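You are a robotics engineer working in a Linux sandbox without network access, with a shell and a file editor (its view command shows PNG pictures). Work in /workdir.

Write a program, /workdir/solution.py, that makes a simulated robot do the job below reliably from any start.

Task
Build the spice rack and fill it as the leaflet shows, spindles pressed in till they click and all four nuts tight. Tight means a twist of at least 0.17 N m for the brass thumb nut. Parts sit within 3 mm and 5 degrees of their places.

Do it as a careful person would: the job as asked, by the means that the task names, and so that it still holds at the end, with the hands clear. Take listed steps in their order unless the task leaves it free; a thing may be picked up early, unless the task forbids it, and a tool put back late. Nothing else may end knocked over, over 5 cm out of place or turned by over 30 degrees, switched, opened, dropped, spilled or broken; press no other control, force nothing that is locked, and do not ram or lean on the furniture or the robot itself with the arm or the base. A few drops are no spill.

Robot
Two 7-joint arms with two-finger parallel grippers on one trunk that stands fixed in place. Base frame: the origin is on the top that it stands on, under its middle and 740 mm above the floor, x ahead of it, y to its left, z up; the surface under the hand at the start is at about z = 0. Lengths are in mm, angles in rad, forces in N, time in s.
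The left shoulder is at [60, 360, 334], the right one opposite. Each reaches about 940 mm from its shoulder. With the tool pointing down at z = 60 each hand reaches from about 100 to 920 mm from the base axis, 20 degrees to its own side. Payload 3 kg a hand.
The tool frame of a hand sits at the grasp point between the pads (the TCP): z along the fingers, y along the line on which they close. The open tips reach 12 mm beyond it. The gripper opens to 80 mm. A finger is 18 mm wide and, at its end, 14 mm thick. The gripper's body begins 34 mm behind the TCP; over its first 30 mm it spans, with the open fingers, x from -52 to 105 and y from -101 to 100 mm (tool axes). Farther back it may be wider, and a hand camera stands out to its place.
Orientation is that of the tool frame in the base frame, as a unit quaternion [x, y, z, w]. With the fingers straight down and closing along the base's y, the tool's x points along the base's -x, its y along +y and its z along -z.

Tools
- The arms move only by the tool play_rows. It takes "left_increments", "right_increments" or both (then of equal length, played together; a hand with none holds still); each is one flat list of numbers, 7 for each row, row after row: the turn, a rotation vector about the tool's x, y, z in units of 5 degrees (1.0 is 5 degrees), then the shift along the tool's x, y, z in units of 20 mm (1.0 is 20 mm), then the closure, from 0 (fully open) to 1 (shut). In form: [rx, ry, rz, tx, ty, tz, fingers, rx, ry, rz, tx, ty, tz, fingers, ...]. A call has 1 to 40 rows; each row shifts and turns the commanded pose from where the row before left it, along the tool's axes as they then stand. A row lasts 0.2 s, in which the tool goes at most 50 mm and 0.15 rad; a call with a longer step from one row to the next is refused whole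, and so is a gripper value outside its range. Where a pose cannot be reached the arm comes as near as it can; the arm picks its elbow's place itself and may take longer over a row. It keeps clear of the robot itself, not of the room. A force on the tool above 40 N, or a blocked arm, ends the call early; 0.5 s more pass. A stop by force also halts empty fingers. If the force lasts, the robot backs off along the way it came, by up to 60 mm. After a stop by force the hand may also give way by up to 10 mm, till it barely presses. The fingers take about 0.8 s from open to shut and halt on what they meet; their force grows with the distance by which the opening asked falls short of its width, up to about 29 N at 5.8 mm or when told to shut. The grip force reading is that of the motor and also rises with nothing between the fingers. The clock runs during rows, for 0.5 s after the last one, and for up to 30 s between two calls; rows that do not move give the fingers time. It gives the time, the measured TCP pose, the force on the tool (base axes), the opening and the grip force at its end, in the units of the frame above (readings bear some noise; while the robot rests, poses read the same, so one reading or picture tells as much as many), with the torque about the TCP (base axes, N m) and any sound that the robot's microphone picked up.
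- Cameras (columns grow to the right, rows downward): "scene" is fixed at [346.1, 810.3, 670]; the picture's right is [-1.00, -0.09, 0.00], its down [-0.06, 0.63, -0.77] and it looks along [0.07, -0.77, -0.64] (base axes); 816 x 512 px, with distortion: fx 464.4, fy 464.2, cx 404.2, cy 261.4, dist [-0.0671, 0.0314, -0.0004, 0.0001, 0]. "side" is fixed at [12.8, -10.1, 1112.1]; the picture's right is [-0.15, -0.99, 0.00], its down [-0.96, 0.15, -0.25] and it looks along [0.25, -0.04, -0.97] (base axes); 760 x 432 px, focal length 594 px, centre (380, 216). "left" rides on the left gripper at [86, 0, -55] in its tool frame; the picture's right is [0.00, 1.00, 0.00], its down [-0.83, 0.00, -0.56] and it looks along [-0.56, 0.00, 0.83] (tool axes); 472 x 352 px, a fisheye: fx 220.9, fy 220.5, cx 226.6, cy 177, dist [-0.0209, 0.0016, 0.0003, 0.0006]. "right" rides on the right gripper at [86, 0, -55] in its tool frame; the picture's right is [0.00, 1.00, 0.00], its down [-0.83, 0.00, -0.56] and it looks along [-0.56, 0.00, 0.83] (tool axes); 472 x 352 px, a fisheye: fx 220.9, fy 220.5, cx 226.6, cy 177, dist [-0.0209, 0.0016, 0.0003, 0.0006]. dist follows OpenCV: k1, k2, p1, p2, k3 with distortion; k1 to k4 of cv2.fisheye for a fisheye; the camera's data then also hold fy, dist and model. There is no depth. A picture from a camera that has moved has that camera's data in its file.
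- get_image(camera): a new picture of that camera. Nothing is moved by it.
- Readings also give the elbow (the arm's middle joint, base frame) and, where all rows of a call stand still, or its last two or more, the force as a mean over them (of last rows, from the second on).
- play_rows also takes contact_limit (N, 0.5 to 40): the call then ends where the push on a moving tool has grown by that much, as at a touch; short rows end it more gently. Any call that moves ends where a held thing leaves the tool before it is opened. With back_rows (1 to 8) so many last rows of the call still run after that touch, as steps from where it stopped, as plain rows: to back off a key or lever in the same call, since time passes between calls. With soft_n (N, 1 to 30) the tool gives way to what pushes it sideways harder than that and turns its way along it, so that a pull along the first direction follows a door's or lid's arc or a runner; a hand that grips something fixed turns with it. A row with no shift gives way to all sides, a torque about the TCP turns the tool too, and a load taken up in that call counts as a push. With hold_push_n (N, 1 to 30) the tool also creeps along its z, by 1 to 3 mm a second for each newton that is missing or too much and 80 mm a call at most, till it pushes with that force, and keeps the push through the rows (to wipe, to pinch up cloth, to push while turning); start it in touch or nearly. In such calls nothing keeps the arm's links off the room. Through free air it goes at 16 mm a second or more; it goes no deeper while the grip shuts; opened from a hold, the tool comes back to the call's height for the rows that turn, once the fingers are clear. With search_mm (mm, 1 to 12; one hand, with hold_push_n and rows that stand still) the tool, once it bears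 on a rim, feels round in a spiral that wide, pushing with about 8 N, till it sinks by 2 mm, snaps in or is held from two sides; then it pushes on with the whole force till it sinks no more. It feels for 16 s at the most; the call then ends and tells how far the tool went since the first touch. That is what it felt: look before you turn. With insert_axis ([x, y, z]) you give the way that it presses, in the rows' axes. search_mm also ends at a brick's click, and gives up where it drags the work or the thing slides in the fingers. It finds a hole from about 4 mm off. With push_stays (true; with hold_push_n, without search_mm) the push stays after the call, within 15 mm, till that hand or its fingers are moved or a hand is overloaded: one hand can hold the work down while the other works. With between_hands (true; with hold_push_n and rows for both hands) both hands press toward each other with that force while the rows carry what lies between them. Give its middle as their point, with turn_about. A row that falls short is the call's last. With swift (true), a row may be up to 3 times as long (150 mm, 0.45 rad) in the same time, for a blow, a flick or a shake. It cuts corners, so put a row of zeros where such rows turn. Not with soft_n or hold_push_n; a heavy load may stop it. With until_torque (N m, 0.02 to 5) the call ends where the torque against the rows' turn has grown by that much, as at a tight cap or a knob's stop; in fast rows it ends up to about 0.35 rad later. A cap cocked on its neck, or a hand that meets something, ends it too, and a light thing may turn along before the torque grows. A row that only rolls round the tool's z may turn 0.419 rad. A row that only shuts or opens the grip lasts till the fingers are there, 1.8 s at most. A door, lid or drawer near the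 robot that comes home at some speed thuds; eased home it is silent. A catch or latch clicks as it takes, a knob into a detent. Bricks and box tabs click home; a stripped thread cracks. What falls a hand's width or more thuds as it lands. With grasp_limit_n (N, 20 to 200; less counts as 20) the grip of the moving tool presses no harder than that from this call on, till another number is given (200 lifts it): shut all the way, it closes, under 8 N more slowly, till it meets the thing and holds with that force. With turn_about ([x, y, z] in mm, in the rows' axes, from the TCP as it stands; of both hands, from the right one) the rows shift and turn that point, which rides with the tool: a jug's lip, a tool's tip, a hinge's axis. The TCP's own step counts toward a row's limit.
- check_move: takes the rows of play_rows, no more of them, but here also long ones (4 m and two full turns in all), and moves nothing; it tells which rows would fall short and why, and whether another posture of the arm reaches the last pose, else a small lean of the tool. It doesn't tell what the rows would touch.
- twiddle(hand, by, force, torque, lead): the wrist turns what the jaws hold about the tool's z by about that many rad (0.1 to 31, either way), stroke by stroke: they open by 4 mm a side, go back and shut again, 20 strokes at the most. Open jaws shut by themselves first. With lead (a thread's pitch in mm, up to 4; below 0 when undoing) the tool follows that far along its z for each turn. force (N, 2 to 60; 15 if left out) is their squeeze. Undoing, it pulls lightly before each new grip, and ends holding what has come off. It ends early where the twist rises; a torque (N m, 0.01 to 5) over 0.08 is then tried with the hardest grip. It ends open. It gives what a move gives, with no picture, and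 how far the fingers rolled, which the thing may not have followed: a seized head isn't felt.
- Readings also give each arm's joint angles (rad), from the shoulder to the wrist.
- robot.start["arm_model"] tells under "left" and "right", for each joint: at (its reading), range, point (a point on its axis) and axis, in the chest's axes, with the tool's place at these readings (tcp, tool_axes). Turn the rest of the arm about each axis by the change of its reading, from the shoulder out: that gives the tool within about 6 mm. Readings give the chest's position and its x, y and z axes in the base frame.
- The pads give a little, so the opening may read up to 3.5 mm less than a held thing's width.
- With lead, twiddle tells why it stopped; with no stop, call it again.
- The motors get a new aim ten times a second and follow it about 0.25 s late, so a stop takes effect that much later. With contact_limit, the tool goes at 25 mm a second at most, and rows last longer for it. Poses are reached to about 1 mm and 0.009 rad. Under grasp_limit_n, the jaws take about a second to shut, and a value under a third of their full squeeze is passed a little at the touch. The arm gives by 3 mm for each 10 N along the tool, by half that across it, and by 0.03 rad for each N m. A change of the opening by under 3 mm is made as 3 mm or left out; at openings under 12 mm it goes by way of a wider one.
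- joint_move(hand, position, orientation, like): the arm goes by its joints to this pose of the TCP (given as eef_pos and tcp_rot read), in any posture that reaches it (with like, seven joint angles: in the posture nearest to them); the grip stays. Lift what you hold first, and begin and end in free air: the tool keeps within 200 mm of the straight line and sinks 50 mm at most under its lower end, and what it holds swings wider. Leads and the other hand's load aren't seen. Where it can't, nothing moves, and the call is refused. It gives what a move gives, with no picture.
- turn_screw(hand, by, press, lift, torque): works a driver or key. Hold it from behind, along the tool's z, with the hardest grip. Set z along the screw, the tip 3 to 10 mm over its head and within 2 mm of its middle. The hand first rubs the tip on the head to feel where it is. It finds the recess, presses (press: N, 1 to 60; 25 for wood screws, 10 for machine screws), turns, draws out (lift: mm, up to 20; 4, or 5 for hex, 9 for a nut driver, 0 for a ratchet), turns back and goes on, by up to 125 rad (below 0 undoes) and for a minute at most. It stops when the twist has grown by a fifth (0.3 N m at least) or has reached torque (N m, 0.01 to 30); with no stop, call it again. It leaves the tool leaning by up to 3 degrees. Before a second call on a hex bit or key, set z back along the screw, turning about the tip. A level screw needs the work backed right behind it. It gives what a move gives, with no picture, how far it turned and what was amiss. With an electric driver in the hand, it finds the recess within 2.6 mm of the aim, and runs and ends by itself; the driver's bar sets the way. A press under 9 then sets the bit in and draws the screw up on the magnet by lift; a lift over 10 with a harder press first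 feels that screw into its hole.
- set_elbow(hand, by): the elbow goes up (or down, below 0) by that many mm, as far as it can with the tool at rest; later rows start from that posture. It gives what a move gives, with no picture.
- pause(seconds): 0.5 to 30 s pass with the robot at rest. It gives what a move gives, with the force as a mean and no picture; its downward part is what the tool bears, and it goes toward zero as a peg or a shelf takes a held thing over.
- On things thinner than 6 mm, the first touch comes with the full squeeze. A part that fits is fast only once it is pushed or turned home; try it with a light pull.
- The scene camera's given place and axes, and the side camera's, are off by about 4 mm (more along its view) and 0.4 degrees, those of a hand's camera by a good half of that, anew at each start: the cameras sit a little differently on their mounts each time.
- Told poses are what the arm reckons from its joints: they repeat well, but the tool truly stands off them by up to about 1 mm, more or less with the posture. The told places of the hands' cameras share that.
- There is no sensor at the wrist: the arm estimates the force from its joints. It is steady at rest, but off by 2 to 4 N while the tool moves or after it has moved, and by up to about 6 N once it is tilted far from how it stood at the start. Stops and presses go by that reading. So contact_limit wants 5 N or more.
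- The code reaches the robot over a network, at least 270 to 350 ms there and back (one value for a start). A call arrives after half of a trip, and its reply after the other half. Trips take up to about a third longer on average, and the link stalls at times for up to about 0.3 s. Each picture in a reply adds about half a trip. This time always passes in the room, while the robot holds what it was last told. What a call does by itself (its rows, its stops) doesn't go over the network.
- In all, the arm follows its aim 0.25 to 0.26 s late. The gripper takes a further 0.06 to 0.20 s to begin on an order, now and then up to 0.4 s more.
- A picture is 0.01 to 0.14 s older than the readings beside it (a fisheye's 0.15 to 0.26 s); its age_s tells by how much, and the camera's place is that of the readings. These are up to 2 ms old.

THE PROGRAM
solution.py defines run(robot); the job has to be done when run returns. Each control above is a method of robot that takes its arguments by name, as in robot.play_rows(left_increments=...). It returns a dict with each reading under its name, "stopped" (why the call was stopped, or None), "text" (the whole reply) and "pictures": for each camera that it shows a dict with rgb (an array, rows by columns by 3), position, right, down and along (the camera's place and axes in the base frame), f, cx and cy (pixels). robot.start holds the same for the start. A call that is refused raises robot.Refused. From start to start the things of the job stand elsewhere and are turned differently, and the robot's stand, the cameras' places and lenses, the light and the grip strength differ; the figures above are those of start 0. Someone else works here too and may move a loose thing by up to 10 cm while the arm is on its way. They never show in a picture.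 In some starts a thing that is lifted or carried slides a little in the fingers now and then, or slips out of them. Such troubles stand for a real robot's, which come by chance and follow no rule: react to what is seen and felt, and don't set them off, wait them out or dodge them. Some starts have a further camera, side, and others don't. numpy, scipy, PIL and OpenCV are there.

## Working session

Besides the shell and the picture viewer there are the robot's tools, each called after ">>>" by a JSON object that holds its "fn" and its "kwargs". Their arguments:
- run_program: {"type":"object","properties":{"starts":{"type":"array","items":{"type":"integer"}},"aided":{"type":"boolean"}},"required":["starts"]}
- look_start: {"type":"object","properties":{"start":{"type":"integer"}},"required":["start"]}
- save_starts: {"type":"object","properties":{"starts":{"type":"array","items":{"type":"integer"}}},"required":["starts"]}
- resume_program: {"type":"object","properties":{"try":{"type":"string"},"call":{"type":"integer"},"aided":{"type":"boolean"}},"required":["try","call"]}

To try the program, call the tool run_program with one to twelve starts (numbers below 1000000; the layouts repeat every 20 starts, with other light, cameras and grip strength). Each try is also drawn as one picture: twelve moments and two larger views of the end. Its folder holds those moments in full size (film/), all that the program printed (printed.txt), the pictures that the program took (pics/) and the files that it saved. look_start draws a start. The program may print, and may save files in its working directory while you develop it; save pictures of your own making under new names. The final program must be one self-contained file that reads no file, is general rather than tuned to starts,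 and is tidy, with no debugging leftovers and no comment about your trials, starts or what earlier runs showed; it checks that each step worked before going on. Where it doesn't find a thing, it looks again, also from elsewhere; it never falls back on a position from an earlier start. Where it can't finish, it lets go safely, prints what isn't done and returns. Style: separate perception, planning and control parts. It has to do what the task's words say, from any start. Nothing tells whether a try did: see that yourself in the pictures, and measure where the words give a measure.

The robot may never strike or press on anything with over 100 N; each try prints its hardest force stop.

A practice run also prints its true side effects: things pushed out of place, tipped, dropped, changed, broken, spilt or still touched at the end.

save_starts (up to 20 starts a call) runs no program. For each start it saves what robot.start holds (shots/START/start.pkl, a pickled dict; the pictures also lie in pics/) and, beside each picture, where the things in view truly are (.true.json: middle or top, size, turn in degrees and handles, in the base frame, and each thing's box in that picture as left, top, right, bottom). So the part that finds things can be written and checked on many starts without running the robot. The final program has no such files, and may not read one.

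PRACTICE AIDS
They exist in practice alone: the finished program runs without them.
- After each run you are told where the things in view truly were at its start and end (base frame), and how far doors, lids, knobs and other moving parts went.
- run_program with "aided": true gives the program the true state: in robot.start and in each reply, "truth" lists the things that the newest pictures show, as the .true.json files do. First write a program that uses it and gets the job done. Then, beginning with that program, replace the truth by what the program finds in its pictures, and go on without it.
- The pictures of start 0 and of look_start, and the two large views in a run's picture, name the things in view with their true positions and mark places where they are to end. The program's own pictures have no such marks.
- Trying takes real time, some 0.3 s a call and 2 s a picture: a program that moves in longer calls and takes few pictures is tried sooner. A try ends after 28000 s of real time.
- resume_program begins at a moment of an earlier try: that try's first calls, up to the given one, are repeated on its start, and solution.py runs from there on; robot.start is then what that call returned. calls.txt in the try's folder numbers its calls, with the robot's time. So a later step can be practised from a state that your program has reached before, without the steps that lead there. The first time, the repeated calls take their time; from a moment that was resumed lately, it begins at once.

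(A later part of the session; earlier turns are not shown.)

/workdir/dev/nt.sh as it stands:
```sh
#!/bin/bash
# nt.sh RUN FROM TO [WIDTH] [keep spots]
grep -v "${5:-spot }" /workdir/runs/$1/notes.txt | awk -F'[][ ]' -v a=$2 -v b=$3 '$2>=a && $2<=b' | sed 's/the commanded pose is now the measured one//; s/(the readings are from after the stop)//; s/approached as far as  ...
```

```bash
cd /workdir; sed -n 148,458p src/c2_search.py
```

```text
        return best


def darkness(views, frame, spots, plain_spots, others):
    """By how much some spots of a part look darker than others that pair with them, as a logarithm."""
    total, weight = 0.0, 1e-30
    points = carry(frame, [spots, plain_spots])
    for view in views:
        ranges = np.linalg.norm(points[0] - view.eye, axis=-1)
        weights = view.sees(points, others).all(0) * ((view.eye[2] - points[0, :, 2]) / ranges ** 2) ** 4
        values = np.log(sample(view.relative()[..., 0].copy(), view.pixels(points)) + 0.05)
        total, weight = total + weights @ (values[1] - values[0]), weight + weights.sum()
    return total / weight


def hole_shown(views, frame, others):
    """Above nothing if the views that face the foot of a nut at the frame show a hole there, below if they do not."""
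    rim = np.array([(7, 0, 0), (0, 7, 0), (-7, 0, 0), (0, -7, 0)])
    facings = [ramp(unit(frame[:3, 3] - view.eye) @ frame[:3, 2], 0.25, 0.7) * view.sees(frame[None, :3, 3], others)[0]
               for view in views]
    return sum(facing * (min(darkness([view], frame, 0.12 * rim, rim, others), 0.9) - 0.35)
               for facing, view in zip(facings, views))


def explained_area(views, solids, others):
    """How many pixels show wood or brass where a thing's solids would show it, less those that do not."""
    total, middle = 0.0, np.mean([solid.frame[:3, 3] for solid in solids], 0)
    for view in views:
        reach = int(90 * view.lens.focal[0] / np.linalg.norm(middle - view.eye))
        pixels = np.round(view.pixels(middle)) + np.mgrid[-reach:reach, -reach:reach].reshape(2, -1).T
        rays = view.lens.rays(pixels) @ view.frame[:3, :3].T
        kept = np.isfinite(nearest_hit(view.eye, rays, solids)) & view.shows(view.eye + rays)
        kept[kept] = np.isinf(nearest_hit(view.eye, rays[kept], others + view.hand()))
        columns, rows = pixels[kept].astype(int).T
        total += (2 * view.likeness('warm')[rows, columns] - 1).sum()
    return total


def bare_share(views, solid, others):
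    """The share of a solid's top in whose place the views show bare table."""
    spans = np.maximum(solid.half[:2] * (0.7 if solid.is_round else 1) - 4, 0)
    grid = np.meshgrid(*(np.linspace(-span, span, int(span / 6) + 2) for span in spans), solid.half[2] - 3)
    points = carry(solid.frame, np.stack(grid, -1).reshape(-1, 3))
    total, weight = 0.0, 0.2
    for view in views:
        seen = view.sees(points, others) * np.minimum(250 / np.linalg.norm(points - view.eye, axis=1), 1) ** 3
        if seen.any():
            total += (seen * sample(view.likeness('table'), view.pixels(points)[None])[0]).mean()
            weight += seen.mean()
    return total / weight


def loose_spindle(views, support, others):
    """A score and the pose on a support at which the views most plainly show a spindle, standing or lying.

    Wood on wood shows as a band that is lighter or warmer than both of its flanks. A band that recurs at
    the pitch of the pockets counts as the support's own.
    """
    slab, pitch = support.shape[0], 20
    step = (POCKET_X[1] - POCKET_X[0]) / pitch
    grid = np.meshgrid(*(np.arange(-half, half, step) for half in slab.half[:2]), slab.half[2])
    spots = np.stack(grid, -1) + slab.frame[:3, 3]
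    frames = [np.eye(4)] + [turn(z=yaw) @ STANCES['spindle'][ON_END] for yaw in np.arange(24) * np.pi / 24]
    total, weight = np.zeros((2, len(frames), *spots.shape[:2]))
    for view in views:
        red, _, blue = cv2.split(np.log(view.relative()))
        free = (view.sight(view.hand(4.0) + others, view.limbs) == FAR).astype(np.float32)
        for index, frame in enumerate(frames):
            points = carry(support.frame, spots + carry(frame, [(0, 0, z) for z in range(13, 56, 7)]))
            across, pixels = np.cross(unit(points - view.eye), (support.frame @ frame)[:3, 2]), view.pixels(points)
            band, flanks = pixels + np.multiply.outer([(-3, 3), (-9, 9)], view.pixels(points + unit(across)) - pixels)
            rise = sum(np.maximum(sample(image, band) - sample(image, flanks), 0) for image in (red, red - blue))
            share = sample(free, flanks).min(0) * np.linalg.norm(across, axis=-1)
            total[index] += (share * np.minimum(rise.min(0), 0.4)).sum(-1)
            weight[index] += share.sum(-1)
    scores = total / (weight + 5)
    beside = np.pad(scores[1:], ((0, 0), (0, 0), (pitch, pitch)))
    scores[1:] -= 0.5 * np.maximum(beside[..., :-2 * pitch], beside[..., 2 * pitch:])
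    index, row, column = np.unravel_index(scores.argmax(), scores.shape)
    return scores.max(), shift(*spots[row, column, 0]) @ frames[index]


class Bench:
    """What is believed about the things on the table, kept up to date from views."""

    def __init__(self, fixed):
        self.fixed, self.jar_order = fixed, None
        self.leaflet, self.shelf, self.holder = Thing('leaflet'), Thing('shelf'), Thing('holder')
        self.landmarks = [self.leaflet, *(Thing(f'{colour} jar') for colour in COLOURS), self.shelf]
        self.things = [*self.landmarks, self.holder, Thing('back board', shift(z=16), self.holder),
                       *(Thing('spindle', shift(x, 48, 6), self.holder) for x in (-50, 0, 50)),
                       *map(Thing, ['grooved rail', 'bored rail'] + 2 * ['end board'] + 4 * ['nut'])]

    def of(self, kind):
        return [thing for thing in self.things if thing.kind == kind]

    def missing(self):
        return [thing for thing in self.things if thing.missing]

    def loose(self):
        """The parts that stand on the table by themselves."""
        return [thing for thing in self.things if thing.support is None and not thing.missing
                and thing not in (self.leaflet, self.shelf, self.holder)]

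    def solids(self, *without):
        """The solids of all things in known places, but for some things and what they support."""
        return [solid for thing in self.things if not thing.root.missing and thing not in without
                and thing.root not in without for solid in thing.solids()]

    def surroundings(self, *without):
        """The same solids, and those of the robot's base."""
        return self.fixed + self.solids(*without)

    def outline(self, thing, frame):
        """The shape of a thing together with what it supports, and with the marks that tell it when it lies."""
        marks = [] if is_upright(frame) else STRIPES.get(thing.kind, [])
        borne = [solid.moved(part.place) for part in self.things if part.support is thing for solid in part.shape]
        return thing.shape + marks + borne

    def fit(self, thing, frame, views, reaches=(8, 4, 2, 2), **options):
        freedom = STANDING_ROUND if thing.shape[0].is_round and is_upright(frame) else STANDING
        return Fit(self.outline(thing, frame), frame, views, self.surroundings(thing), freedom, reaches, **options)

    def refine(self, things, views, least_share=0.5):
        for thing in things:
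            fit = self.fit(thing, thing.frame, views, (3, 2))
            if fit.share > least_share and fit.count > 15:
                thing.place = fit.frame

    def calibrate(self, views):
        """Corrects the seat of one hand's camera, and the shelf's place, from views all round the shelf."""
        lens = views[0].lens
        fit = self.fit(self.shelf, self.shelf.frame, views, (10, 6, 3, 2, 2), calibrate=True)
        note(f'calibrated {np.round(fit.values[6:], 1)} {fit.share:.2f}', 2)
        lens.is_calibrated = fit.share > 0.5
        if lens.is_calibrated:
            self.shelf.place = fit.frame
        else:
            lens.error = np.eye(4)

    def bareness(self, thing, views):
        return bare_share(views, thing.solids()[0], self.surroundings(thing))

    def take_stock(self, views, wanted):
        """Searches the whole table for those of the wanted things that are missing, or are not in their places."""
        for thing in self.loose():
            thing.missing = thing in wanted and self.bareness(thing, views) > 0.6
        search = Search(views, self.fixed)
        search.leave_out(self.solids())
        for thing in [thing for thing in wanted if thing.missing]:
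            thing.fallen = thing.place is not None and len(STANCES[thing.kind]) > 1
            if thing is self.leaflet:
                score, frame, self.jar_order = search.diagram()
                note(f'leaflet {score:.2f} {self.jar_order}', 2)
                if score > 0.45:
                    thing.place, thing.missing = self.fit(thing, frame, views).frame, False
            else:
                self._spot(thing, search, (4, 2, 2))
            if not thing.missing:
                search.leave_out([s for part in self.things if part.root is thing for s in part.solids()])

    def _spot(self, thing, search, reaches):
        """Takes the best of the places and stances that a search offers for a thing, if it is good enough."""
        before, was, found = None, UPRIGHT, []
        if thing.place is not None:
            before, was = thing.footing, thing.stance
        least_share = 0.3 if all(view.lens.is_calibrated for view in search.views) else 0.05
        widest_yaw = np.pi if thing is self.holder and before is None else np.pi / 2
        for index in range(len(STANCES[thing.kind])) if thing.fallen else [was]:
            stance, lying_jar = STANCES[thing.kind][index], thing.kind in JARS and index != UPRIGHT
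            if lying_jar:
                offers = search.lying_jars(thing.shape[0].colour, 3)
            else:
                shape = [solid.moved(stance) for solid in self.outline(thing, stance)]
                offers = search.candidates(shape, 3, widest_yaw, before)
            for score, frame in offers:
                if score > max(0.35, offers[0][0] - 0.15) or frame is before and score > 0:
                    fit = self.fit(thing, frame @ stance, search.views, reaches)
                    merit = score + 0.6 * fit.share + 0.15 * (frame is before and index == was)
                    note(f'  spot {thing.kind} {index} {score:.2f} {fit.share:.2f} {np.round(fit.frame[:2, 3])}', 3)
                    if merit > 0.75 and (fit.share > least_share or fit.count < 15 or lying_jar):
                        found.append((merit, fit.frame))
        rivals = [frame for _, frame in found] + ([thing.place] if was != UPRIGHT else [])
        if found:
            thing.place, thing.missing = max(found, key=lambda pair: pair[0])[1], False
        if found and thing.fallen and thing.kind not in JARS:
            middle, others = thing.solids()[0].frame[:3, 3], self.surroundings(thing)
            rivals = [frame for frame in rivals if np.linalg.norm((frame @ thing.shape[0].frame)[:3, 3] - middle) < 30]
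            areas = [explained_area(search.views, [s.moved(frame) for s in thing.shape], others) for frame in rivals]
            note(f'  areas {[(Thing(thing.kind, f).stance, int(np.degrees(yaw_of(Thing(thing.kind, f).footing))), int(a)) for f, a in zip(rivals, areas)]}', 3)
            thing.place = rivals[np.argmax(areas)]

    def spot_on_supports(self, spindle, views_of):
        """Takes the likeliest place for a missing spindle that the close views of each support offer."""
        best = 0.15
        for support, views in views_of.items():
            others = [solid for thing in self.things if not thing.root.missing
                      for solid in thing.solids()[thing is support:]]
            score, place = loose_spindle(views, support, self.fixed + others)
            note(f'  loose on {support.kind} {score:.2f} {np.round(place[:3, 3])} {np.round(place[:3, 2], 2)}', 2)
            if score > best:
                best, spindle.place, spindle.support = score, place, support
                spindle.missing, spindle.fallen = False, True

    def tell_apart(self, shelf_views, views):
        """Settles on which side of the shelf the groove lies, and which rail is the bored one."""
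        side = [(x, STUD_Y, SHELF_TOP) for x in (-100, -84, -28, 28, 84, 100)]
        other_side = np.multiply(side, (1, -1, 1))
        groove = darkness(shelf_views, self.shelf.frame, side, other_side, self.surroundings(self.shelf))
        if groove < 0:
            self.shelf.place = self.shelf.place @ turn(z=np.pi)
        rails = sorted(self.of('grooved rail') + self.of('bored rail'), key=lambda rail: self.holes(rail, views))
        rails[0].kind, rails[1].kind = 'grooved rail', 'bored rail'
        note(f'groove {groove:.2f} holes {np.round([self.holes(r, views) for r in rails], 2)}', 2)

    def holes(self, rail, views):
        """How plainly a rail shows the three holes of the bored one."""
        spots = [(x, 0, 10) for x in SPINDLE_X]
        return darkness(views, rail.frame, spots, np.add(spots, (20, 0, 0)), self.surroundings(rail))

    def groove_way(self, rail, views):
        """The direction in which the groove of a rail on its edge faces; the first of the views is from the side."""
        footing = self.fit(rail, rail.footing @ RAIL_ON_ITS_EDGE, views).frame @ inverse(RAIL_ON_ITS_EDGE)
        side = np.sign(carry(inverse(footing), views[0].eye)[1])
        middle, *margins = ([(x, 5 * side, z) for x in range(-100, 101, 10)] for z in (10, 3, 17))
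        dip = min(darkness(views[:1], footing, middle, margin, self.surroundings(rail)) for margin in margins)
        note(f'  dip {dip:.2f} side {side * footing[:2, 1]}', 2)
        return footing[:3, 1] * (side if dip > 0.1 else -side)

    def examine(self, thing, views):
        """Settles from close by what the look at the whole left open about a part that is to be taken."""
        if thing.kind == 'back board' and thing.support is self.holder:
            along_slot = (6, 0.7, 0, 0, 0, 0.5)
            fit = Fit(thing.shape, thing.frame, views, self.surroundings(thing), along_slot, pivot=thing.frame)
            note(f'  board {np.round(fit.values[[0, 1, 5]], 1)} {fit.share:.2f}', 3)
            thing.place = inverse(self.holder.frame) @ fit.frame
        elif thing.kind == 'nut' and thing.support is None:
            thing.place = self.nut_pose(thing, views)

    def nut_pose(self, nut, views):
        """Of all the ways in which a nut can rest, the one that best explains its outline and its hole."""
        footing, others = nut.footing, self.surroundings(nut)
        fits = [Fit(nut.shape, frame, views, others, (15, 15, 0, 0, 0, 40), (4, 4, 2, 2), footing)
                for frame in [nut.frame, *(footing @ rest for rest in NUT_RESTS)]]
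        areas = np.array([explained_area(views, [s.moved(fit.frame) for s in nut.shape], others) for fit in fits])
        merits = 3 * areas / max(areas.max(), 100) + [fit.share + hole_shown(views, fit.frame, others) for fit in fits]
        merits[0] += 0.08
        note(f'  nut pose {merits.argmax()} tilt {tilt_of(fits[merits.argmax()].frame):.1f} {merits[1] - merits[2:].max():.2f}', 3)
        return fits[merits.argmax()].frame

    def follow_up(self, views, target, point=None):
        """Finds the target anew near its place, and checks the things round a point; gives those that are gone."""
        bareness = {target: 1.0} if target else {}
        near = []
        for thing in self.things if point is not None else ():
            if thing.support is None and not thing.missing and thing not in (self.leaflet, target):
                distance = thing.solids()[0].distance(point)
                share = self.bareness(thing, views) if distance < 230 else 0
                if share > 0.25:
                    bareness[thing] = share
                elif distance < 130:
                    near.append(thing)
        for thing in bareness:
            thing.missing = True
        for thing, share in bareness.items():
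            reach = 130 + np.linalg.norm(thing.solids()[0].extent[:2])
            search = Search(views, self.fixed, [(middle - reach, middle + reach) for middle in thing.place[:2, 3]])
            search.leave_out(self.solids())
            stance = thing.stance
            self._spot(thing, search, (8, 4, 2, 2))
            thing.fallen &= thing.stance == stance
            thing.missing &= bool(share > 0.6)
        self.refine(near, views, 0.7)
        return [thing for thing in bareness if thing.missing]

    def place_in_hand(self, thing, views):
        """Where a held part sits in the tool frame, if it has plainly slid down or swung; else None."""
        down = -thing.place[:3, 2]
        pivot = pose(rotation=np.column_stack([np.cross((0, 1, 0), down), (0, 1, 0), down]))
        swings = 0.5 if thing.kind == 'nut' or 'jar' in thing.kind else 10
        others = self.surroundings()
        still = Fit(thing.shape, thing.place, views, others, np.full(6, 0.02), (2,), pivot, in_hand=True)
        for guess in (0.0,) if thing.shape[0].is_round else (0.0, 0.15, -0.15, 0.3, -0.3):
            fit = Fit(thing.shape, pivot @ turn(y=guess) @ inverse(pivot) @ thing.place, views, others,
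                      (0.5, 0.5, 8, 0.5, swings, 0.5), (14, 10, 8, 4, 4, 2, 2), pivot, in_hand=True)
            if fit.share > 0.6:
                break
        slid, swung = fit.values[2] - 1.3, guess + fit.values[4] / 100
        note(f'  load z {slid:.1f} pitch {np.degrees(swung):.1f} {still.share:.2f}>{fit.share:.2f} n{fit.count}', 3)
        slid *= slid > (1.8 if 'rail' in thing.kind else 4.2)
        swung *= slid > 0 or abs(swung) > min(3 / thing.shape[0].half[0], 0.13)
        if fit.share > max(0.75, still.share + 0.15) and fit.count > 20 and (slid or swung):
            note('  LOAD MOVED', 2)
            return pivot @ shift(z=slid) @ turn(y=swung) @ inverse(pivot) @ thing.place
        return None

    def let_fall(self, thing, frame, support, place, seat):
        """A part that fell from the frame is expected at its last place on a support if it hung over that."""
        thing.place, thing.support, thing.seat, thing.fallen = place, support, seat, True
        if support is None or np.linalg.norm(thing.frame[:2, 3] - frame[:2, 3]) > 10:
            thing.place, thing.support, thing.seat = on_table(*frame[:2, 3], yaw_of(frame)), None, None
            thing.missing = True
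        self.things.append(thing)

    def not_there(self, thing):
        """The jaws missed a thing: its stance is then in doubt, or, if it was already, that it is on its support."""
        if thing.support and thing.fallen:
            thing.place, thing.support, thing.seat = on_table(*thing.frame[:2, 3], yaw_of(thing.frame)), None, None
            thing.missing = True
        elif thing.support is not self.shelf:
            thing.fallen = len(STANCES[thing.kind]) > 1
```

```bash
cd /workdir; sed -n 1,315p src/h_job.py
```

```text
# ======================================================================================================
# The job
# ======================================================================================================

ATTEMPTS, MOST_LEEWAY = 7, 12.0
PECKS = [shift(*radius * spin[:2, 0]) for radius, count in ((2.3, 6), (4.2, 11)) for spin in spins(count)]
RUN_DOWN_TORQUE, FINAL_TORQUES, THREAD_LEAD = 0.12, (0.26, 0.22, 0.2), 1.0


class Changed(Setback):
    """The table or the load is not as the plan took it to be."""
    weight = 0.4


class Lost(Setback):
    """A look over the whole table did not show a thing."""
    weight = 2.5


class OnEdge(Changed):
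    """A rail had to be pushed over, which may also slide it."""
    weight = 2.5


class Blocked(Setback):
    """The load cannot be set down where it was meant to go."""


@contextmanager
def blaming(arm, stop):
    """Makes later plans shun the stop's posture if the moves there go wrong."""
    try:
        yield
    except Changed:
        raise
    except Setback as setback:
        arm.chain.failed += [stop.postures[1]] * (3 if isinstance(setback, Refusal) else 1)
        raise


class Job:
    """Carries out the leaflet's steps and checks each of them."""

    def __init__(self, robot):
        readings = dict(robot.start)
        self.arms = left, right = [Arm(robot, name, readings) for name in ('left', 'right')]
        left.other, right.other = right, left
        self.bench = Bench(POLE + left.chain.stand + right.chain.stand)
        self.planner, self.navigator = Planner(self.arms, self.bench), Navigator(self.bench)
        self.seats, self.misfits, self.berth = seats_of(COLOURS), 0, None

    # Getting about and looking

    def go(self, arm, posture):
        if np.abs(arm.posture - posture).max() > 0.01:
            route = self.navigator.route(arm, posture)
            if route is None:
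                raise Setback(f'the {arm.name} arm finds no way')
            arm.follow(route)

    def make_way(self, arm, postures):
        for rest in self.navigator.ways_aside(arm, postures, arm.hand()):
            route = self.navigator.route(arm.other, rest)
            if route is not None:
                return arm.other.follow(route)

    def view_from(self, arm, posture):
        """The view from a posture, in a list that is empty if the arm cannot get there."""
        route = None if posture is None else self.navigator.route(arm, posture)
        if route is None:
            return []
        arm.follow(route)
        return [arm.look()]

    def look_round(self, arm, stop, point):
        """Looks at a point from the side, and then from above the stop, where the arm stays."""
        views = self.view_from(arm, self.navigator.side_view(arm, stop.postures[0], point))
        self.go(arm, stop.postures[0])
        return views + [arm.look()]

    def views_all_round(self, arm, thing):
        postures = self.navigator.round_of(arm, thing.frame)
        if len(postures):
            self.make_way(arm, postures)
        return [view for posture in postures for view in self.view_from(arm, posture)]

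    def survey(self, wanted):
        """Looks over the table from above, and from further places as long as a wanted thing is missing."""
        views = []
        for spots in self.navigator.lookouts():
            for arm in self.arms:
                side = np.sign(arm.chain.shoulder[1])
                self.make_way(arm, [resting_postures(arm.chain)[5]])
                for x, y in spots:
                    views += self.view_from(arm, self.navigator.lookout(arm, x, side * y))
            self.bench.take_stock(views, wanted)
            if not any(thing.missing for thing in wanted):
                return views
        self.search_supports([thing for thing in wanted if thing.missing and thing.kind == 'spindle'])
        if any(thing.missing for thing in wanted):
            raise Lost('not found: ' + ', '.join(thing.kind for thing in wanted if thing.missing))
        return views

    def search_supports(self, spindles):
        """Looks closely at the shelf and the holder for spindles that are not on the table."""
        views_of = {}
        for support in (self.bench.shelf, self.bench.holder) if spindles else ():
            views = [view for arm in self.arms for view in self.views_all_round(arm, support)]
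            if views:
                self.relocate(views, support)
                views_of[support] = views
        for spindle in spindles:
            self.bench.spot_on_supports(spindle, views_of)

    def get_bearings(self):
        """Finds everything, and learns from the shelf how each hand's camera truly sits."""
        bench = self.bench
        for arm in self.arms:
            arm.line(raised(arm.tool, max(LOOKOUT_HEIGHT - arm.tool[2, 3], 0)), 45)
        views = self.survey(bench.landmarks)
        close = []
        for arm in self.arms[::-1]:
            own = self.views_all_round(arm, bench.shelf)
            if len(own) > 2:
                self.relocate(own, bench.shelf)
                bench.calibrate(own)
                if not arm.lens.is_calibrated:
                    raise Changed('the outline of the shelf was not made out')
            close += own
        bench.refine(bench.loose(), views)
        bench.take_stock(views, bench.things)
        if bench.missing():
            views += self.survey(bench.things)
        bench.tell_apart(close or views, views)
        self.seats = seats_of(bench.jar_order)
        return True

    def relocate(self, views, target, point=None):
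        """Brings the bench up to date from the views; nothing that they should show may be gone."""
        for thing in self.bench.follow_up(views, target, point):
            raise Changed(f'the {thing.kind} is not where it was')

    def confirm(self, arm, planned, tool, opening, thing):
        """Makes sure that a pose of the tool, as the last look has it, is still near the plan and free."""
        distance, angle = apart(planned, tool)
        gap = self.planner.space(arm, thing).hand_gaps(tool[None], hand_spheres(opening))[0]
        if distance > 15 or angle > 0.15 or gap < 0.5:
            raise Changed('the way down is not as planned')

    # Taking up and setting down

    def approach(self, transfer):
        """Lowers the open jaws round a thing, after a look at how it stands; gives the pose that they were to take.

        A shelf whose pockets the fingertips meet early lies on some part, and is taken as it lies.
        """
        arm, thing, stop, hold = transfer.arm, transfer.thing, transfer.start, transfer.hold
        self.make_way(arm, [*stop.postures, *transfer.end.postures])
        if abs(arm.opening - hold.wide) > 3:
            arm.open_to(hold.wide)
        planned = stop.frame @ transfer.approach
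        views = self.look_round(arm, stop, planned[:3, 3])
        self.relocate(views, thing.root, planned[:3, 3])
        self.bench.examine(thing, views)
        tool = min(thing.frame @ hold.turns @ transfer.approach, key=lambda variant: apart(variant, planned)[1])
        self.confirm(arm, planned, tool, hold.wide, thing)
        arm.line(raised(tool, arm.aim[2, 3] - tool[2, 3]))
        touched = arm.line(tool, 10, contact_limit=12)
        if touched and thing is self.bench.shelf:
            tool = raised(tool, min(arm.tool[2, 3] - tool[2, 3], 20))
        if touched and apart(tool, arm.tool)[0] > (3 if thing.stance == UPRIGHT else 18):
            self.bench.not_there(thing)
            raise Setback(f'the fingers met something above the {thing.kind}')
        lies_low = thing.kind == 'spindle' and thing.stance != UPRIGHT
        if touched or lies_low and arm.line(raised(tool, -5), 1.2, contact_limit=6):
            arm.line(raised(arm.tool, 0.5))
        return tool

    def take(self, transfer):
        arm, thing = transfer.arm, transfer.thing
        tool = self.approach(transfer)
        self.grip(transfer)
        miss = inverse(arm.tool) @ tool
        thing.fallen |= bool(arm.tool[2, 3] > tool[2, 3] + 4)
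        note(f'  grip {arm.opening:.1f} miss {np.round(miss[:3, 3], 1)}', 3)
        self.berth = (thing.support, thing.place, thing.seat)
        arm.hold, arm.taken_from = transfer.hold, None if thing.support else thing.place
        self.bench.things.remove(thing)
        uncentred = shift(miss[0, 3], 0, miss[2, 3]) @ turn(y=rotation_vector(miss[:3, :3])[1])
        thing.place = uncentred @ inverse(transfer.grasp)
        thing.support, thing.seat, thing.fitted, arm.load = None, None, False, thing
        arm.line(raised(arm.aim, 20), 6)
        clear = None if arm.taken_from is None else self.navigator.step_clear(arm)
        if clear is not None:
            note(f'  sidestep {np.round((clear - arm.aim)[:2, 3])}', 2)
            arm.line(clear, 8)
        self.rise(arm, transfer.start)

    def grip(self, transfer):
        """Closes the jaws. They may catch a toppled part askew, which then still counts as fallen."""
        arm, thing, hold = transfer.arm, transfer.thing, transfer.hold
        arm.open_to(0)
        if 'rail' in thing.kind and thing.support is None and abs(arm.opening - 10) < 2.5:
            self.tip_over(transfer)
            raise OnEdge(f'the {thing.kind} stood on its edge')
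        widest = hold.width + 3 if thing.stance == UPRIGHT else hold.wide - 4
        if not hold.width - 3 < arm.opening < widest:
            note(f'  grip {arm.opening:.1f}', 3)
            thing.fallen |= arm.opening < hold.width
            self.bench.not_there(thing)
            raise Setback(f'the jaws did not close on the {thing.kind}')
        thing.fallen = arm.opening > hold.width + 3 or thing.stance != UPRIGHT and thing.support is not None

    def tip_over(self, transfer):
        """Lets go of a rail that stands on its edge, and pushes it over by its top so that its groove faces down."""
        arm, rail, stop, tool = transfer.arm, transfer.thing, transfer.start, transfer.arm.tool
        arm.open_to(transfer.hold.wide)
        self.rise(arm, stop)
        way = self.bench.groove_way(rail, self.look_round(arm, stop, tool[:3, 3]))
        beside = raised(pose(-23 * way) @ tool, 16.5 + tips_below(tilt_of(DOWN @ tool)) - tool[2, 3])
        self.confirm(arm, beside, beside, 0, rail)
        arm.open_to(0)
        arm.line(raised(beside, arm.aim[2, 3] - beside[2, 3]))
        if not arm.line(beside, 10, contact_limit=8):
            arm.line(raised(pose(21 * way) @ beside, 3), 3, contact_limit=12)
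            rail.place = pose(15 * way) @ rail.place
        self.rise(arm, stop)

    def check_grip(self, arm):
        """Gives up a load that has left the jaws."""
        if arm.load and arm.opening < arm.hold.width - 5:
            thing, arm.load = arm.load, None
            self.bench.let_fall(thing, arm.tool @ thing.place, *self.berth)
            raise Changed(f'the {thing.kind} slipped out of the jaws')

    def measure_load(self, arm, views):
        """Sees whether the held part has slid or swung in the jaws."""
        place = self.bench.place_in_hand(arm.load, views)
        if place is not None:
            arm.load.place = place
            for view in views:
                view.load = arm.held()

    def bring(self, arm, goal, seat=None):
        """Carries the load over its goal and looks; gives the stop there and the pose that the part is to take."""
        thing, bench, opening = arm.load, self.bench, arm.hold.loose
        grasp = inverse(thing.place)
        stop = self.planner.stops(arm, thing, arm.hold, goal, grasp[None], opening, seat, near=arm.posture)[0]
        if not np.isfinite(stop.cost):
            raise Blocked(f'the {thing.kind} cannot be set down as it is held')
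        variant = inverse(bench.shelf.frame) @ stop.frame if seat else None
        point = raised(stop.frame, seat.entry if seat else 0)[:3, 3]
        with blaming(arm, stop):
            self.make_way(arm, stop.postures)
            views = self.look_round(arm, stop, point)
        self.check_grip(arm)
        self.measure_load(arm, views)
        self.relocate(views, bench.shelf if seat else None, point)
        frame = bench.shelf.frame @ variant if seat else stop.frame
        self.confirm(arm, stop.frame @ grasp, frame @ inverse(thing.place), opening, thing)
        return stop, frame

    def lower(self, arm, frame, entry):
        """Lets the load down till it bears on something."""
        tool = frame @ inverse(arm.load.place)
        arm.line(raised(tool, arm.aim[2, 3] - tool[2, 3]))
        if not arm.line(raised(tool, entry + 10), 10, contact_limit=12):
            way = np.concatenate([np.arange(entry + 6, 7, -5), np.arange(6, -4.5, -2)])
            arm.play([raised(tool, height) for height in way], contact_limit=8)
        self.check_grip(arm)
        note(f'  down {np.round((inverse(frame) @ arm.tool @ arm.load.place)[:3, 3], 1)}', 3)

    @staticmethod
    def height(arm, frame):
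        """How far above the frame the load stands."""
        return (arm.tool @ arm.load.place)[2, 3] - frame[2, 3]

    def let_go(self, arm, place, support=None, seat=None):
        thing, arm.load = arm.load, None
        thing.place, thing.support, thing.seat = place, support, seat
        self.bench.things.append(thing)
        arm.aim = raised(arm.tool, 0.5)
        arm.open_to(arm.hold.loose)
        return thing

    def rise(self, arm, stop):
        arm.line(raised(arm.aim, max(arm.chain.forward(stop.postures[0])[0, 2, 3] - arm.aim[2, 3], 5)), 20)
        self.check_grip(arm)

    def put_by(self, arm, spot):
        """Sets the load down on the table."""
        stop, frame = self.bring(arm, spot)
        if not self.planner.has_room(arm.load, frame):
            raise Blocked('the spot on the table is taken')
        with blaming(arm, stop):
            self.lower(arm, frame, 0)
        if self.height(arm, frame) > (30 if arm.load.fallen else 12):
            self.rise(arm, stop)
            raise Blocked('the spot on the table is not free')
        thing = self.let_go(arm, spot)
        thing.place = thing.footing @ thing.bearing
        self.rise(arm, stop)

    def unload(self, arm, stance=None):
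        """Puts the load down on any free spot."""
        for spot in self.planner.spots_for_load(arm, stance):
            with suppress(Blocked):
                return self.put_by(arm, spot)
        raise Setback(f'there is no place for the {arm.load.kind}')

    # Building

    def insert(self, arm, seat):
```

```bash
cd /workdir; sed -n 315,590p src/h_job.py
```

```text
    def insert(self, arm, seat):
        """Puts the load into its seat and makes it fast; a part that will not go in is put by, to be taken anew."""
        shelf = self.bench.shelf
        stop, frame = self.bring(arm, shelf.frame @ seat.place, seat)
        self.berth = (shelf, raised(seat.place, seat.resting), seat)
        with blaming(arm, stop):
            arm.sounds.clear()
            self.lower(arm, frame, seat.entry)
            went_in = self.click_home(arm, frame, seat) if seat.kind == 'spindle' else self.settle(arm, frame, seat)
        if not went_in:
            self.misfits += 1
            arm.load.fallen = True
            arm.chain.failed.append(stop.postures[1])
            gave_way = self.height(arm, frame) < seat.entry - 6
            self.rise(arm, stop)
            if seat.kind not in UNSTEADY or gave_way or self.misfits % 3 == 0:
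                self.unload(arm)
            raise Setback(f'the {seat.kind} did not go in')
        grasp = inverse(arm.load.place)
        thing = self.let_go(arm, self.berth[1], shelf, seat)
        if seat.kind != 'nut' or can_twirl(grasp):
            self.make_fast(arm, thing, stop)
        self.rise(arm, stop)

    def push_down(self, arm, frame, enough):
        if self.height(arm, frame) > enough:
            arm.line(raised(arm.aim, -self.height(arm, frame) - 3), 2, contact_limit=9)
            note(f'  pressed {np.round((inverse(frame) @ arm.tool @ arm.load.place)[:3, 3], 1)}', 2)
        self.check_grip(arm)

    def settle(self, arm, frame, seat):
        """Feels for the way in wherever the load rests on a rim; tells whether it has come down on its seat."""
        first, before, enough = self.height(arm, frame), np.inf, seat.resting + 1.3
        self.push_down(arm, frame, enough)
        while enough < self.height(arm, frame) < before - 1.5:
            before = self.height(arm, frame)
            arm.feel_in(10, min(4 + 2 * self.misfits, 9))
            note(f'  felt {np.round((inverse(frame) @ arm.tool @ arm.load.place)[:3, 3], 1)}', 2)
            self.push_down(arm, frame, enough)
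        slid_off_stud = seat.kind == 'nut' and first - self.height(arm, frame) > seat.entry - 2.5
        return -3.5 < self.height(arm, frame) - seat.resting < 2.4 and not slid_off_stud

    def find_hole(self, arm, frame, entry):
        """Sets a peg down at one spot after another round about its hole; tells whether it dropped in."""
        rim = entry
        for step in PECKS:
            self.push_down(arm, frame, rim - 3)
            if self.height(arm, frame) < rim - 3:
                return True
            rim = min(rim, self.height(arm, frame))
            arm.line(raised(arm.aim, 8))
            self.lower(arm, step @ frame, entry)
        return self.height(arm, frame) < rim - 3

    def click_home(self, arm, frame, seat):
        """Presses a spindle into its hole; tells whether it clicked."""
        for force in (25, 34) if self.find_hole(arm, frame, seat.entry) else ():
            if not arm.heard_click():
                arm.line(raised(arm.aim, -self.height(arm, frame) - 12), 2, contact_limit=force)
                note(f'  pushed {self.height(arm, frame):.1f}', 3)
        return arm.heard_click()

    def run_down(self, arm, nut):
        """Turns the nut between the jaws till it bears on the rail, with the hand following it down."""
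        middle, stopped = arm.tool[:2, 3], ''
        for _ in range(4):
            left = nut.place[2, 3] - nut.seat.place[2, 3]
            by = min(2 * np.pi * left / THREAD_LEAD + 6, 16.0)
            stopped, angle = arm.twiddle(by, RUN_DOWN_TORQUE, lead=THREAD_LEAD)
            nut.place = raised(nut.place, -min(angle / (2 * np.pi) * THREAD_LEAD, left))
            note(f'  nut {angle:.1f} {np.round(arm.tool[:3, 3] - (*middle, nut.frame[2, 3] + NUT_GRASP_HEIGHT), 1)}', 3)
            across = np.zeros(2) if stopped else np.clip(middle - arm.tool[:2, 3], -3, 3)
            arm.line(shift(*across, nut.frame[2, 3] + NUT_GRASP_HEIGHT - arm.tool[2, 3]) @ arm.aim)
            if stopped:
                break
        if 'twist' not in stopped or nut.place[2, 3] > nut.seat.place[2, 3] + 2:
            raise Setback('the nut did not run down')

    @staticmethod
    def tighten(arm):
        """Tightens the nut between the jaws with as high a torque as the pads will carry."""
        for torque in FINAL_TORQUES:
            stopped, _ = arm.twiddle(0.45, torque, force=60.0)
            if 'twist' in stopped:
                return
            if stopped:
                break
            arm.open_to(36)
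            arm.quarter_roll()
        raise Setback('the nut did not come tight')

    def make_fast(self, arm, thing, stop):
        """Finishes a step whose part is in its seat, between the jaws."""
        if thing.kind == 'nut':
            with blaming(arm, stop):
                self.run_down(arm, thing)
                self.tighten(arm)
        thing.place, thing.fitted = thing.seat.place, True

    def carry_out(self, transfer):
        note(f'{transfer.thing.kind} by {transfer.arm.name} cost {transfer.cost:.1f} stance {transfer.thing.stance} tilt {tilt_of(DOWN @ transfer.start.frame @ transfer.grasp):.1f}>{tilt_of(DOWN @ transfer.end.frame @ transfer.grasp):.1f} x {transfer.grasp[0, 3]:.0f}' + ('' if transfer.seat else f' to {np.round(transfer.end.frame[:2, 3])}'), 2)
        arm, thing = transfer.arm, transfer.thing
        if thing.kind == 'nut' and thing.seat and thing.seat is transfer.seat:
            with blaming(arm, transfer.start):
                self.approach(transfer)
                self.grip(transfer)
            self.make_fast(arm, thing, transfer.start)
            return self.rise(arm, transfer.start)
        stance = thing.stance
        with blaming(arm, transfer.start):
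            self.take(transfer)
        if thing.fallen and stance != UPRIGHT:
            self.unload(arm, stance)
        elif transfer.seat:
            self.insert(arm, transfer.seat)
        else:
            self.put_by(arm, transfer.goal)

    # The order of the work

    def persist(self, step):
        """Repeats a step, getting clear after each setback, till it says that it is done."""
        setbacks = 0
        for _ in range(4 * ATTEMPTS):
            try:
                if step():
                    return
            except Setback as setback:
                note(f'SETBACK {setback}', 1)
                setbacks += setback.weight
                if setbacks >= ATTEMPTS:
                    raise
                self.get_clear()
        raise Setback('too many moves were needed')

    def get_clear(self):
        """Opens jaws that hold nothing, and lifts both hands above the parts."""
        for arm in self.arms:
            with suppress(Setback):
                self.check_grip(arm)
            with suppress(Setback):
                arm.aim = arm.tool
                if not arm.load and arm.closure > 0.95:
                    arm.open_to(max(arm.opening + 14, 30))
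                hand = arm.hand()
                lowest = (carry(arm.tool, hand[:, :3])[:, 2] - hand[:, 3]).min()
                if lowest < CEILING - 15:
                    arm.line(raised(arm.aim, CEILING - lowest), 15)

    def regroup(self):
        """Empties the hands and finds what has gone astray."""
        for arm in self.arms:
            if arm.load:
                self.unload(arm)
        if self.bench.missing():
            self.survey(self.bench.things)

    def move_shelf(self, site):
        self.regroup()
        transfer = self.planner.towards_site(site)
        if transfer:
            self.carry_out(transfer)
        return transfer is None or transfer.thing is self.bench.shelf

    def free_parts(self):
        self.regroup()
        transfer = self.planner.hemmed_in(self.seats)
        if transfer:
            self.carry_out(transfer)
        return transfer is None

    def slide(self, transfer, step):
        """Slides the rack over the table by one of its rails, or pushes a loose part along with the fingertips."""
        arm, thing = transfer.arm, transfer.thing
        note(f'slide {thing.kind} by {arm.name} {np.round(step[:2, 3])} cost {transfer.cost:.1f}', 2)
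        with blaming(arm, transfer.start):
            self.approach(transfer)
            if thing.support:
                self.grip(transfer)
            before = arm.tool
            arm.line(step @ arm.aim, 5, contact_limit=25)
        thing.root.place = shift(*(arm.tool - before)[:2, 3]) @ thing.root.place
        thing.fallen = len(STANCES[thing.kind]) > 1
        arm.open_to(transfer.hold.loose)
        self.rise(arm, transfer.start)

    def get_at(self, kind):
        """Pushes a part that no hand gets at into the open, or else lets the plans pass nearer to the robot itself."""
        shove = self.planner.shove(kind)
        if shove:
            return self.slide(*shove)
        for arm in self.arms:
            arm.chain.leeway = min(arm.chain.leeway + 3, MOST_LEEWAY)
        raise Setback(f'no hand gets the {kind} to its place')

    def undone(self):
        """The seats that are not filled, in the leaflet's order."""
        filled = [thing.seat for thing in self.bench.things if thing.fitted]
        return [seat for seat in self.seats if seat not in filled]

    def fetch(self, seat):
        """Takes a part for the seat a step nearer to it, or makes room for that."""
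        slide = self.planner.slide(self.undone())
        if slide:
            self.slide(*slide)
        transfer = self.planner.next_transfer(seat)
        is_cramped = not transfer or transfer.start.cost > HARD_WORK and len(transfer.arm.chain.failed) > 2
        slide = is_cramped and self.planner.slide_away(self.undone())
        if slide:
            self.slide(*slide)
        elif transfer:
            self.carry_out(transfer)
        else:
            self.get_at(seat.kind)

    def fill(self, seat):
        """Makes a move towards filling the seat, if that is the step that is due; tells whether another is due now."""
        bearer = next((arm for arm in self.arms if arm.load and arm.load.kind == seat.kind), None)
        if seat not in self.undone()[:1]:
            return True
        if bearer:
            if self.bench.missing():
                self.survey(self.bench.things)
            try:
                self.insert(bearer, seat)
            except Blocked:
                self.unload(bearer)
        else:
            self.regroup()
            self.fetch(seat)
        return False

    def do_step(self, seat):
        self.get_clear()
        self.misfits = 0
        for arm in self.arms:
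            arm.chain.failed, arm.chain.leeway = [], 0.0
        self.persist(lambda: self.fill(seat))

    def work(self):
        self.persist(self.get_bearings)
        site = self.planner.better_site(self.seats)
        with suppress(Setback):
            if site is not None:
                self.persist(lambda: self.move_shelf(site))
            self.persist(self.free_parts)
        self.seats = self.planner.hardest_nuts_first(self.seats)
        for _ in range(len(self.seats) + ATTEMPTS):
            if self.undone():
                self.do_step(self.undone()[0])

    def withdraw(self):
        """Puts down whatever is still held, and takes both hands away from the table."""
        for arm in 3 * self.arms:
            self.get_clear()
            with suppress(Setback):
                if arm.load:
                    self.unload(arm)
                self.go(arm, resting_postures(arm.chain)[0])


def run(robot):
    job = Job(robot)
    try:
        job.work()
    except Exception as trouble:
        note(__import__('traceback').format_exc(), 3)
        print(f'Stopped early: {trouble}.')
    finally:
        job.withdraw()
        undone = [seat.kind for seat in job.undone()]
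        print('Not done: ' + ', '.join(undone) if undone else 'The rack is built and filled.')
```

```bash
cd /workdir; cat dev/resume.py; tail -8 solution.py; grep -n "def towards_site" -A22 src/f_grasps.py; grep -n "def better_site" -A32 src/f_grasps.py; dev/nt.sh 053_start225 50 100 | tail -40
```

```text
def _resume(run_name, call, most=None):
    import pickle
    def stream(f):
        out = []; f = open(f, 'rb')
        while True:
            try: out.append(pickle.load(f))
            except Exception: return out
    items = stream(f'/workdir/runs/{run_name}/log.stream'); st = items[0]
    recs = [r for r in stream(f'/workdir/runs/{run_name}/states.stream') if r[1] != 'load']
    cams = {i + 1: it[1]['camera'] for i, it in enumerate(items[1:]) if it[0] == 'get_image'}
    init = Job.__init__
    def __init__(self, robot):
        now = robot.start; robot.start = st; init(self, robot)
        self.arms[0].readings.update({k: v for k, v in now.items() if k.startswith(('left_', 'right_'))})
        for a in self.arms: a.aim = a.tool; a.closure = 1 - a.opening / 80
        B = self.bench; B.things = []
        for r in recs:
            if r[0] <= call and r[5]:
                name = cams[max(c for c in cams if c <= r[0])]
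                a = [a for a in self.arms if a.name == name][0]; a.lens.error = r[5][-1][0]; a.lens.is_calibrated = True
        rec = [r for r in recs if r[0] <= call][-1]
        for k, p, s, m, f, fl in rec[4]:
            t = {'leaflet': B.leaflet, 'shelf': B.shelf, 'holder': B.holder}.get(k) or next((x for x in B.landmarks if x.kind == k), None) or Thing(k)
            t.place, t.missing, t.fitted, t.fallen = p, m, f, fl
            t.support = {'shelf': B.shelf, 'holder': B.holder}.get(s); B.things.append(t)
            if s == 'shelf' and f: t.seat = min((x for x in self.seats if x.kind == k), key=lambda x: np.linalg.norm(x.place[:3, 3] - p[:3, 3]))
        if 'FIXUP' in globals(): FIXUP(self)
    def work(self):
        for _ in range(most or 30):
            if self.undone(): self.do_step(self.undone()[0])
    Job.__init__, Job.work = __init__, work
        if 'FIXUP' in globals(): FIXUP(self)
    def work(self):
        for _ in range(most or 30):
            if self.undone(): self.do_step(self.undone()[0])
    Job.__init__, Job.work = __init__, work
def FIXUP(job):
    job.persist(lambda: job.move_shelf(on_table(340, -140, np.radians(91))))
_resume('053_start225', 84, 2)
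522:    def towards_site(self, site):
523-        """What to do next so that the shelf gets to the site."""
524-        shelf = self.bench.shelf
525-        shun = [shelf.shape[0].grown(15).moved(site)]
526-        for thing in self.in_the_way(site):
527-            return (self.aside(thing, shun)
528-                    or self.clearing([thing], self.free_spots(thing, thing.bearing, 2, shun), shun=shun))
529-        return self.transfer([shelf], site) or self.clearing([shelf], [site], shun=shun)
530-
531-    def hemmed_in(self, seats):
532-        """A transfer that takes a part away from where the growing rack would shut it in."""
533-        bench = self.bench
534-        loose = bench.loose()
535-        for thing in loose:
536-            if bench.shelf.solids()[0].distance(thing.frame[:3, 3]) < 140:
537-                hold = hold_for(thing)
538-                earlier = seats[:[seat.kind for seat in seats].index(thing.kind)]
539-                rack = [Thing(seat.kind, seat.place, bench.shelf) for seat in earlier]
540-                bench.things += rack
541-                later = min(stop.cost + extra for arm in self.arms for extra, stop in zip(
542-                    hold.costs, self.stops(arm, thing, hold, thing.frame, hold.grasps, hold.wide, None, loose)))
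543-                del bench.things[-len(rack):]
544-                if later > 3.5:
508:    def better_site(self, seats):
509-        """Where the shelf has to go for the hands to get at it, or None if it may stay."""
510-        shelf, best = self.bench.shelf, None
511-        bound = self.hardship(shelf.frame, seats, np.inf) - 4
512-        note(f'hardship {bound + 4:.1f}', 2)
513-        for site in self.sites(8) if bound > 0 else ():
514-            bother = sum(map(bother_of_moving, self.in_the_way(site)))
515-            if bother < bound and self.transfer([shelf], site, without=self.bench.loose()):
516-                hardship = bother + self.hardship(site, seats, bound - bother)
517-                note(f'  site {np.round(site[:2, 3])} {np.degrees(yaw_of(site)):.0f} {bother:.1f} {hardship:.1f}', 3)
518-                if hardship < bound:
519-                    best, bound = site, hardship - 1
520-        return best
521-
522-    def towards_site(self, site):
523-        """What to do next so that the shelf gets to the site."""
524-        shelf = self.bench.shelf
525-        shun = [shelf.shape[0].grown(15).moved(site)]
526-        for thing in self.in_the_way(site):
527-            return (self.aside(thing, shun)
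528-                    or self.clearing([thing], self.free_spots(thing, thing.bearing, 2, shun), shun=shun))
529-        return self.transfer([shelf], site) or self.clearing([shelf], [site], shun=shun)
530-
531-    def hemmed_in(self, seats):
532-        """A transfer that takes a part away from where the growing rack would shut it in."""
533-        bench = self.bench
534-        loose = bench.loose()
535-        for thing in loose:
536-            if bench.shelf.solids()[0].distance(thing.frame[:3, 3]) < 140:
537-                hold = hold_for(thing)
538-                earlier = seats[:[seat.kind for seat in seats].index(thing.kind)]
539-                rack = [Thing(seat.kind, seat.place, bench.shelf) for seat in earlier]
540-                bench.things += rack
[56 130s] grip 12.9 miss [-0.2 -0. 0.4]
[59 137s] joint_move: stopped (left hand): the held thing left the tool; 
[60 140s] SETBACK the left arm did not get there: stopped (left hand): the held thing left the tool; 
[84 174s] shelf by right cost 0.4 stance 0 tilt 0.0>0.0 x 0 to [ 340. -140.]
[93 198s] SETBACK the fingers met something above the shelf
[94 200s] shelf by left cost 0.8 stance 0 tilt 0.0>0.0 x 0 to [ 340. -140.]
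```

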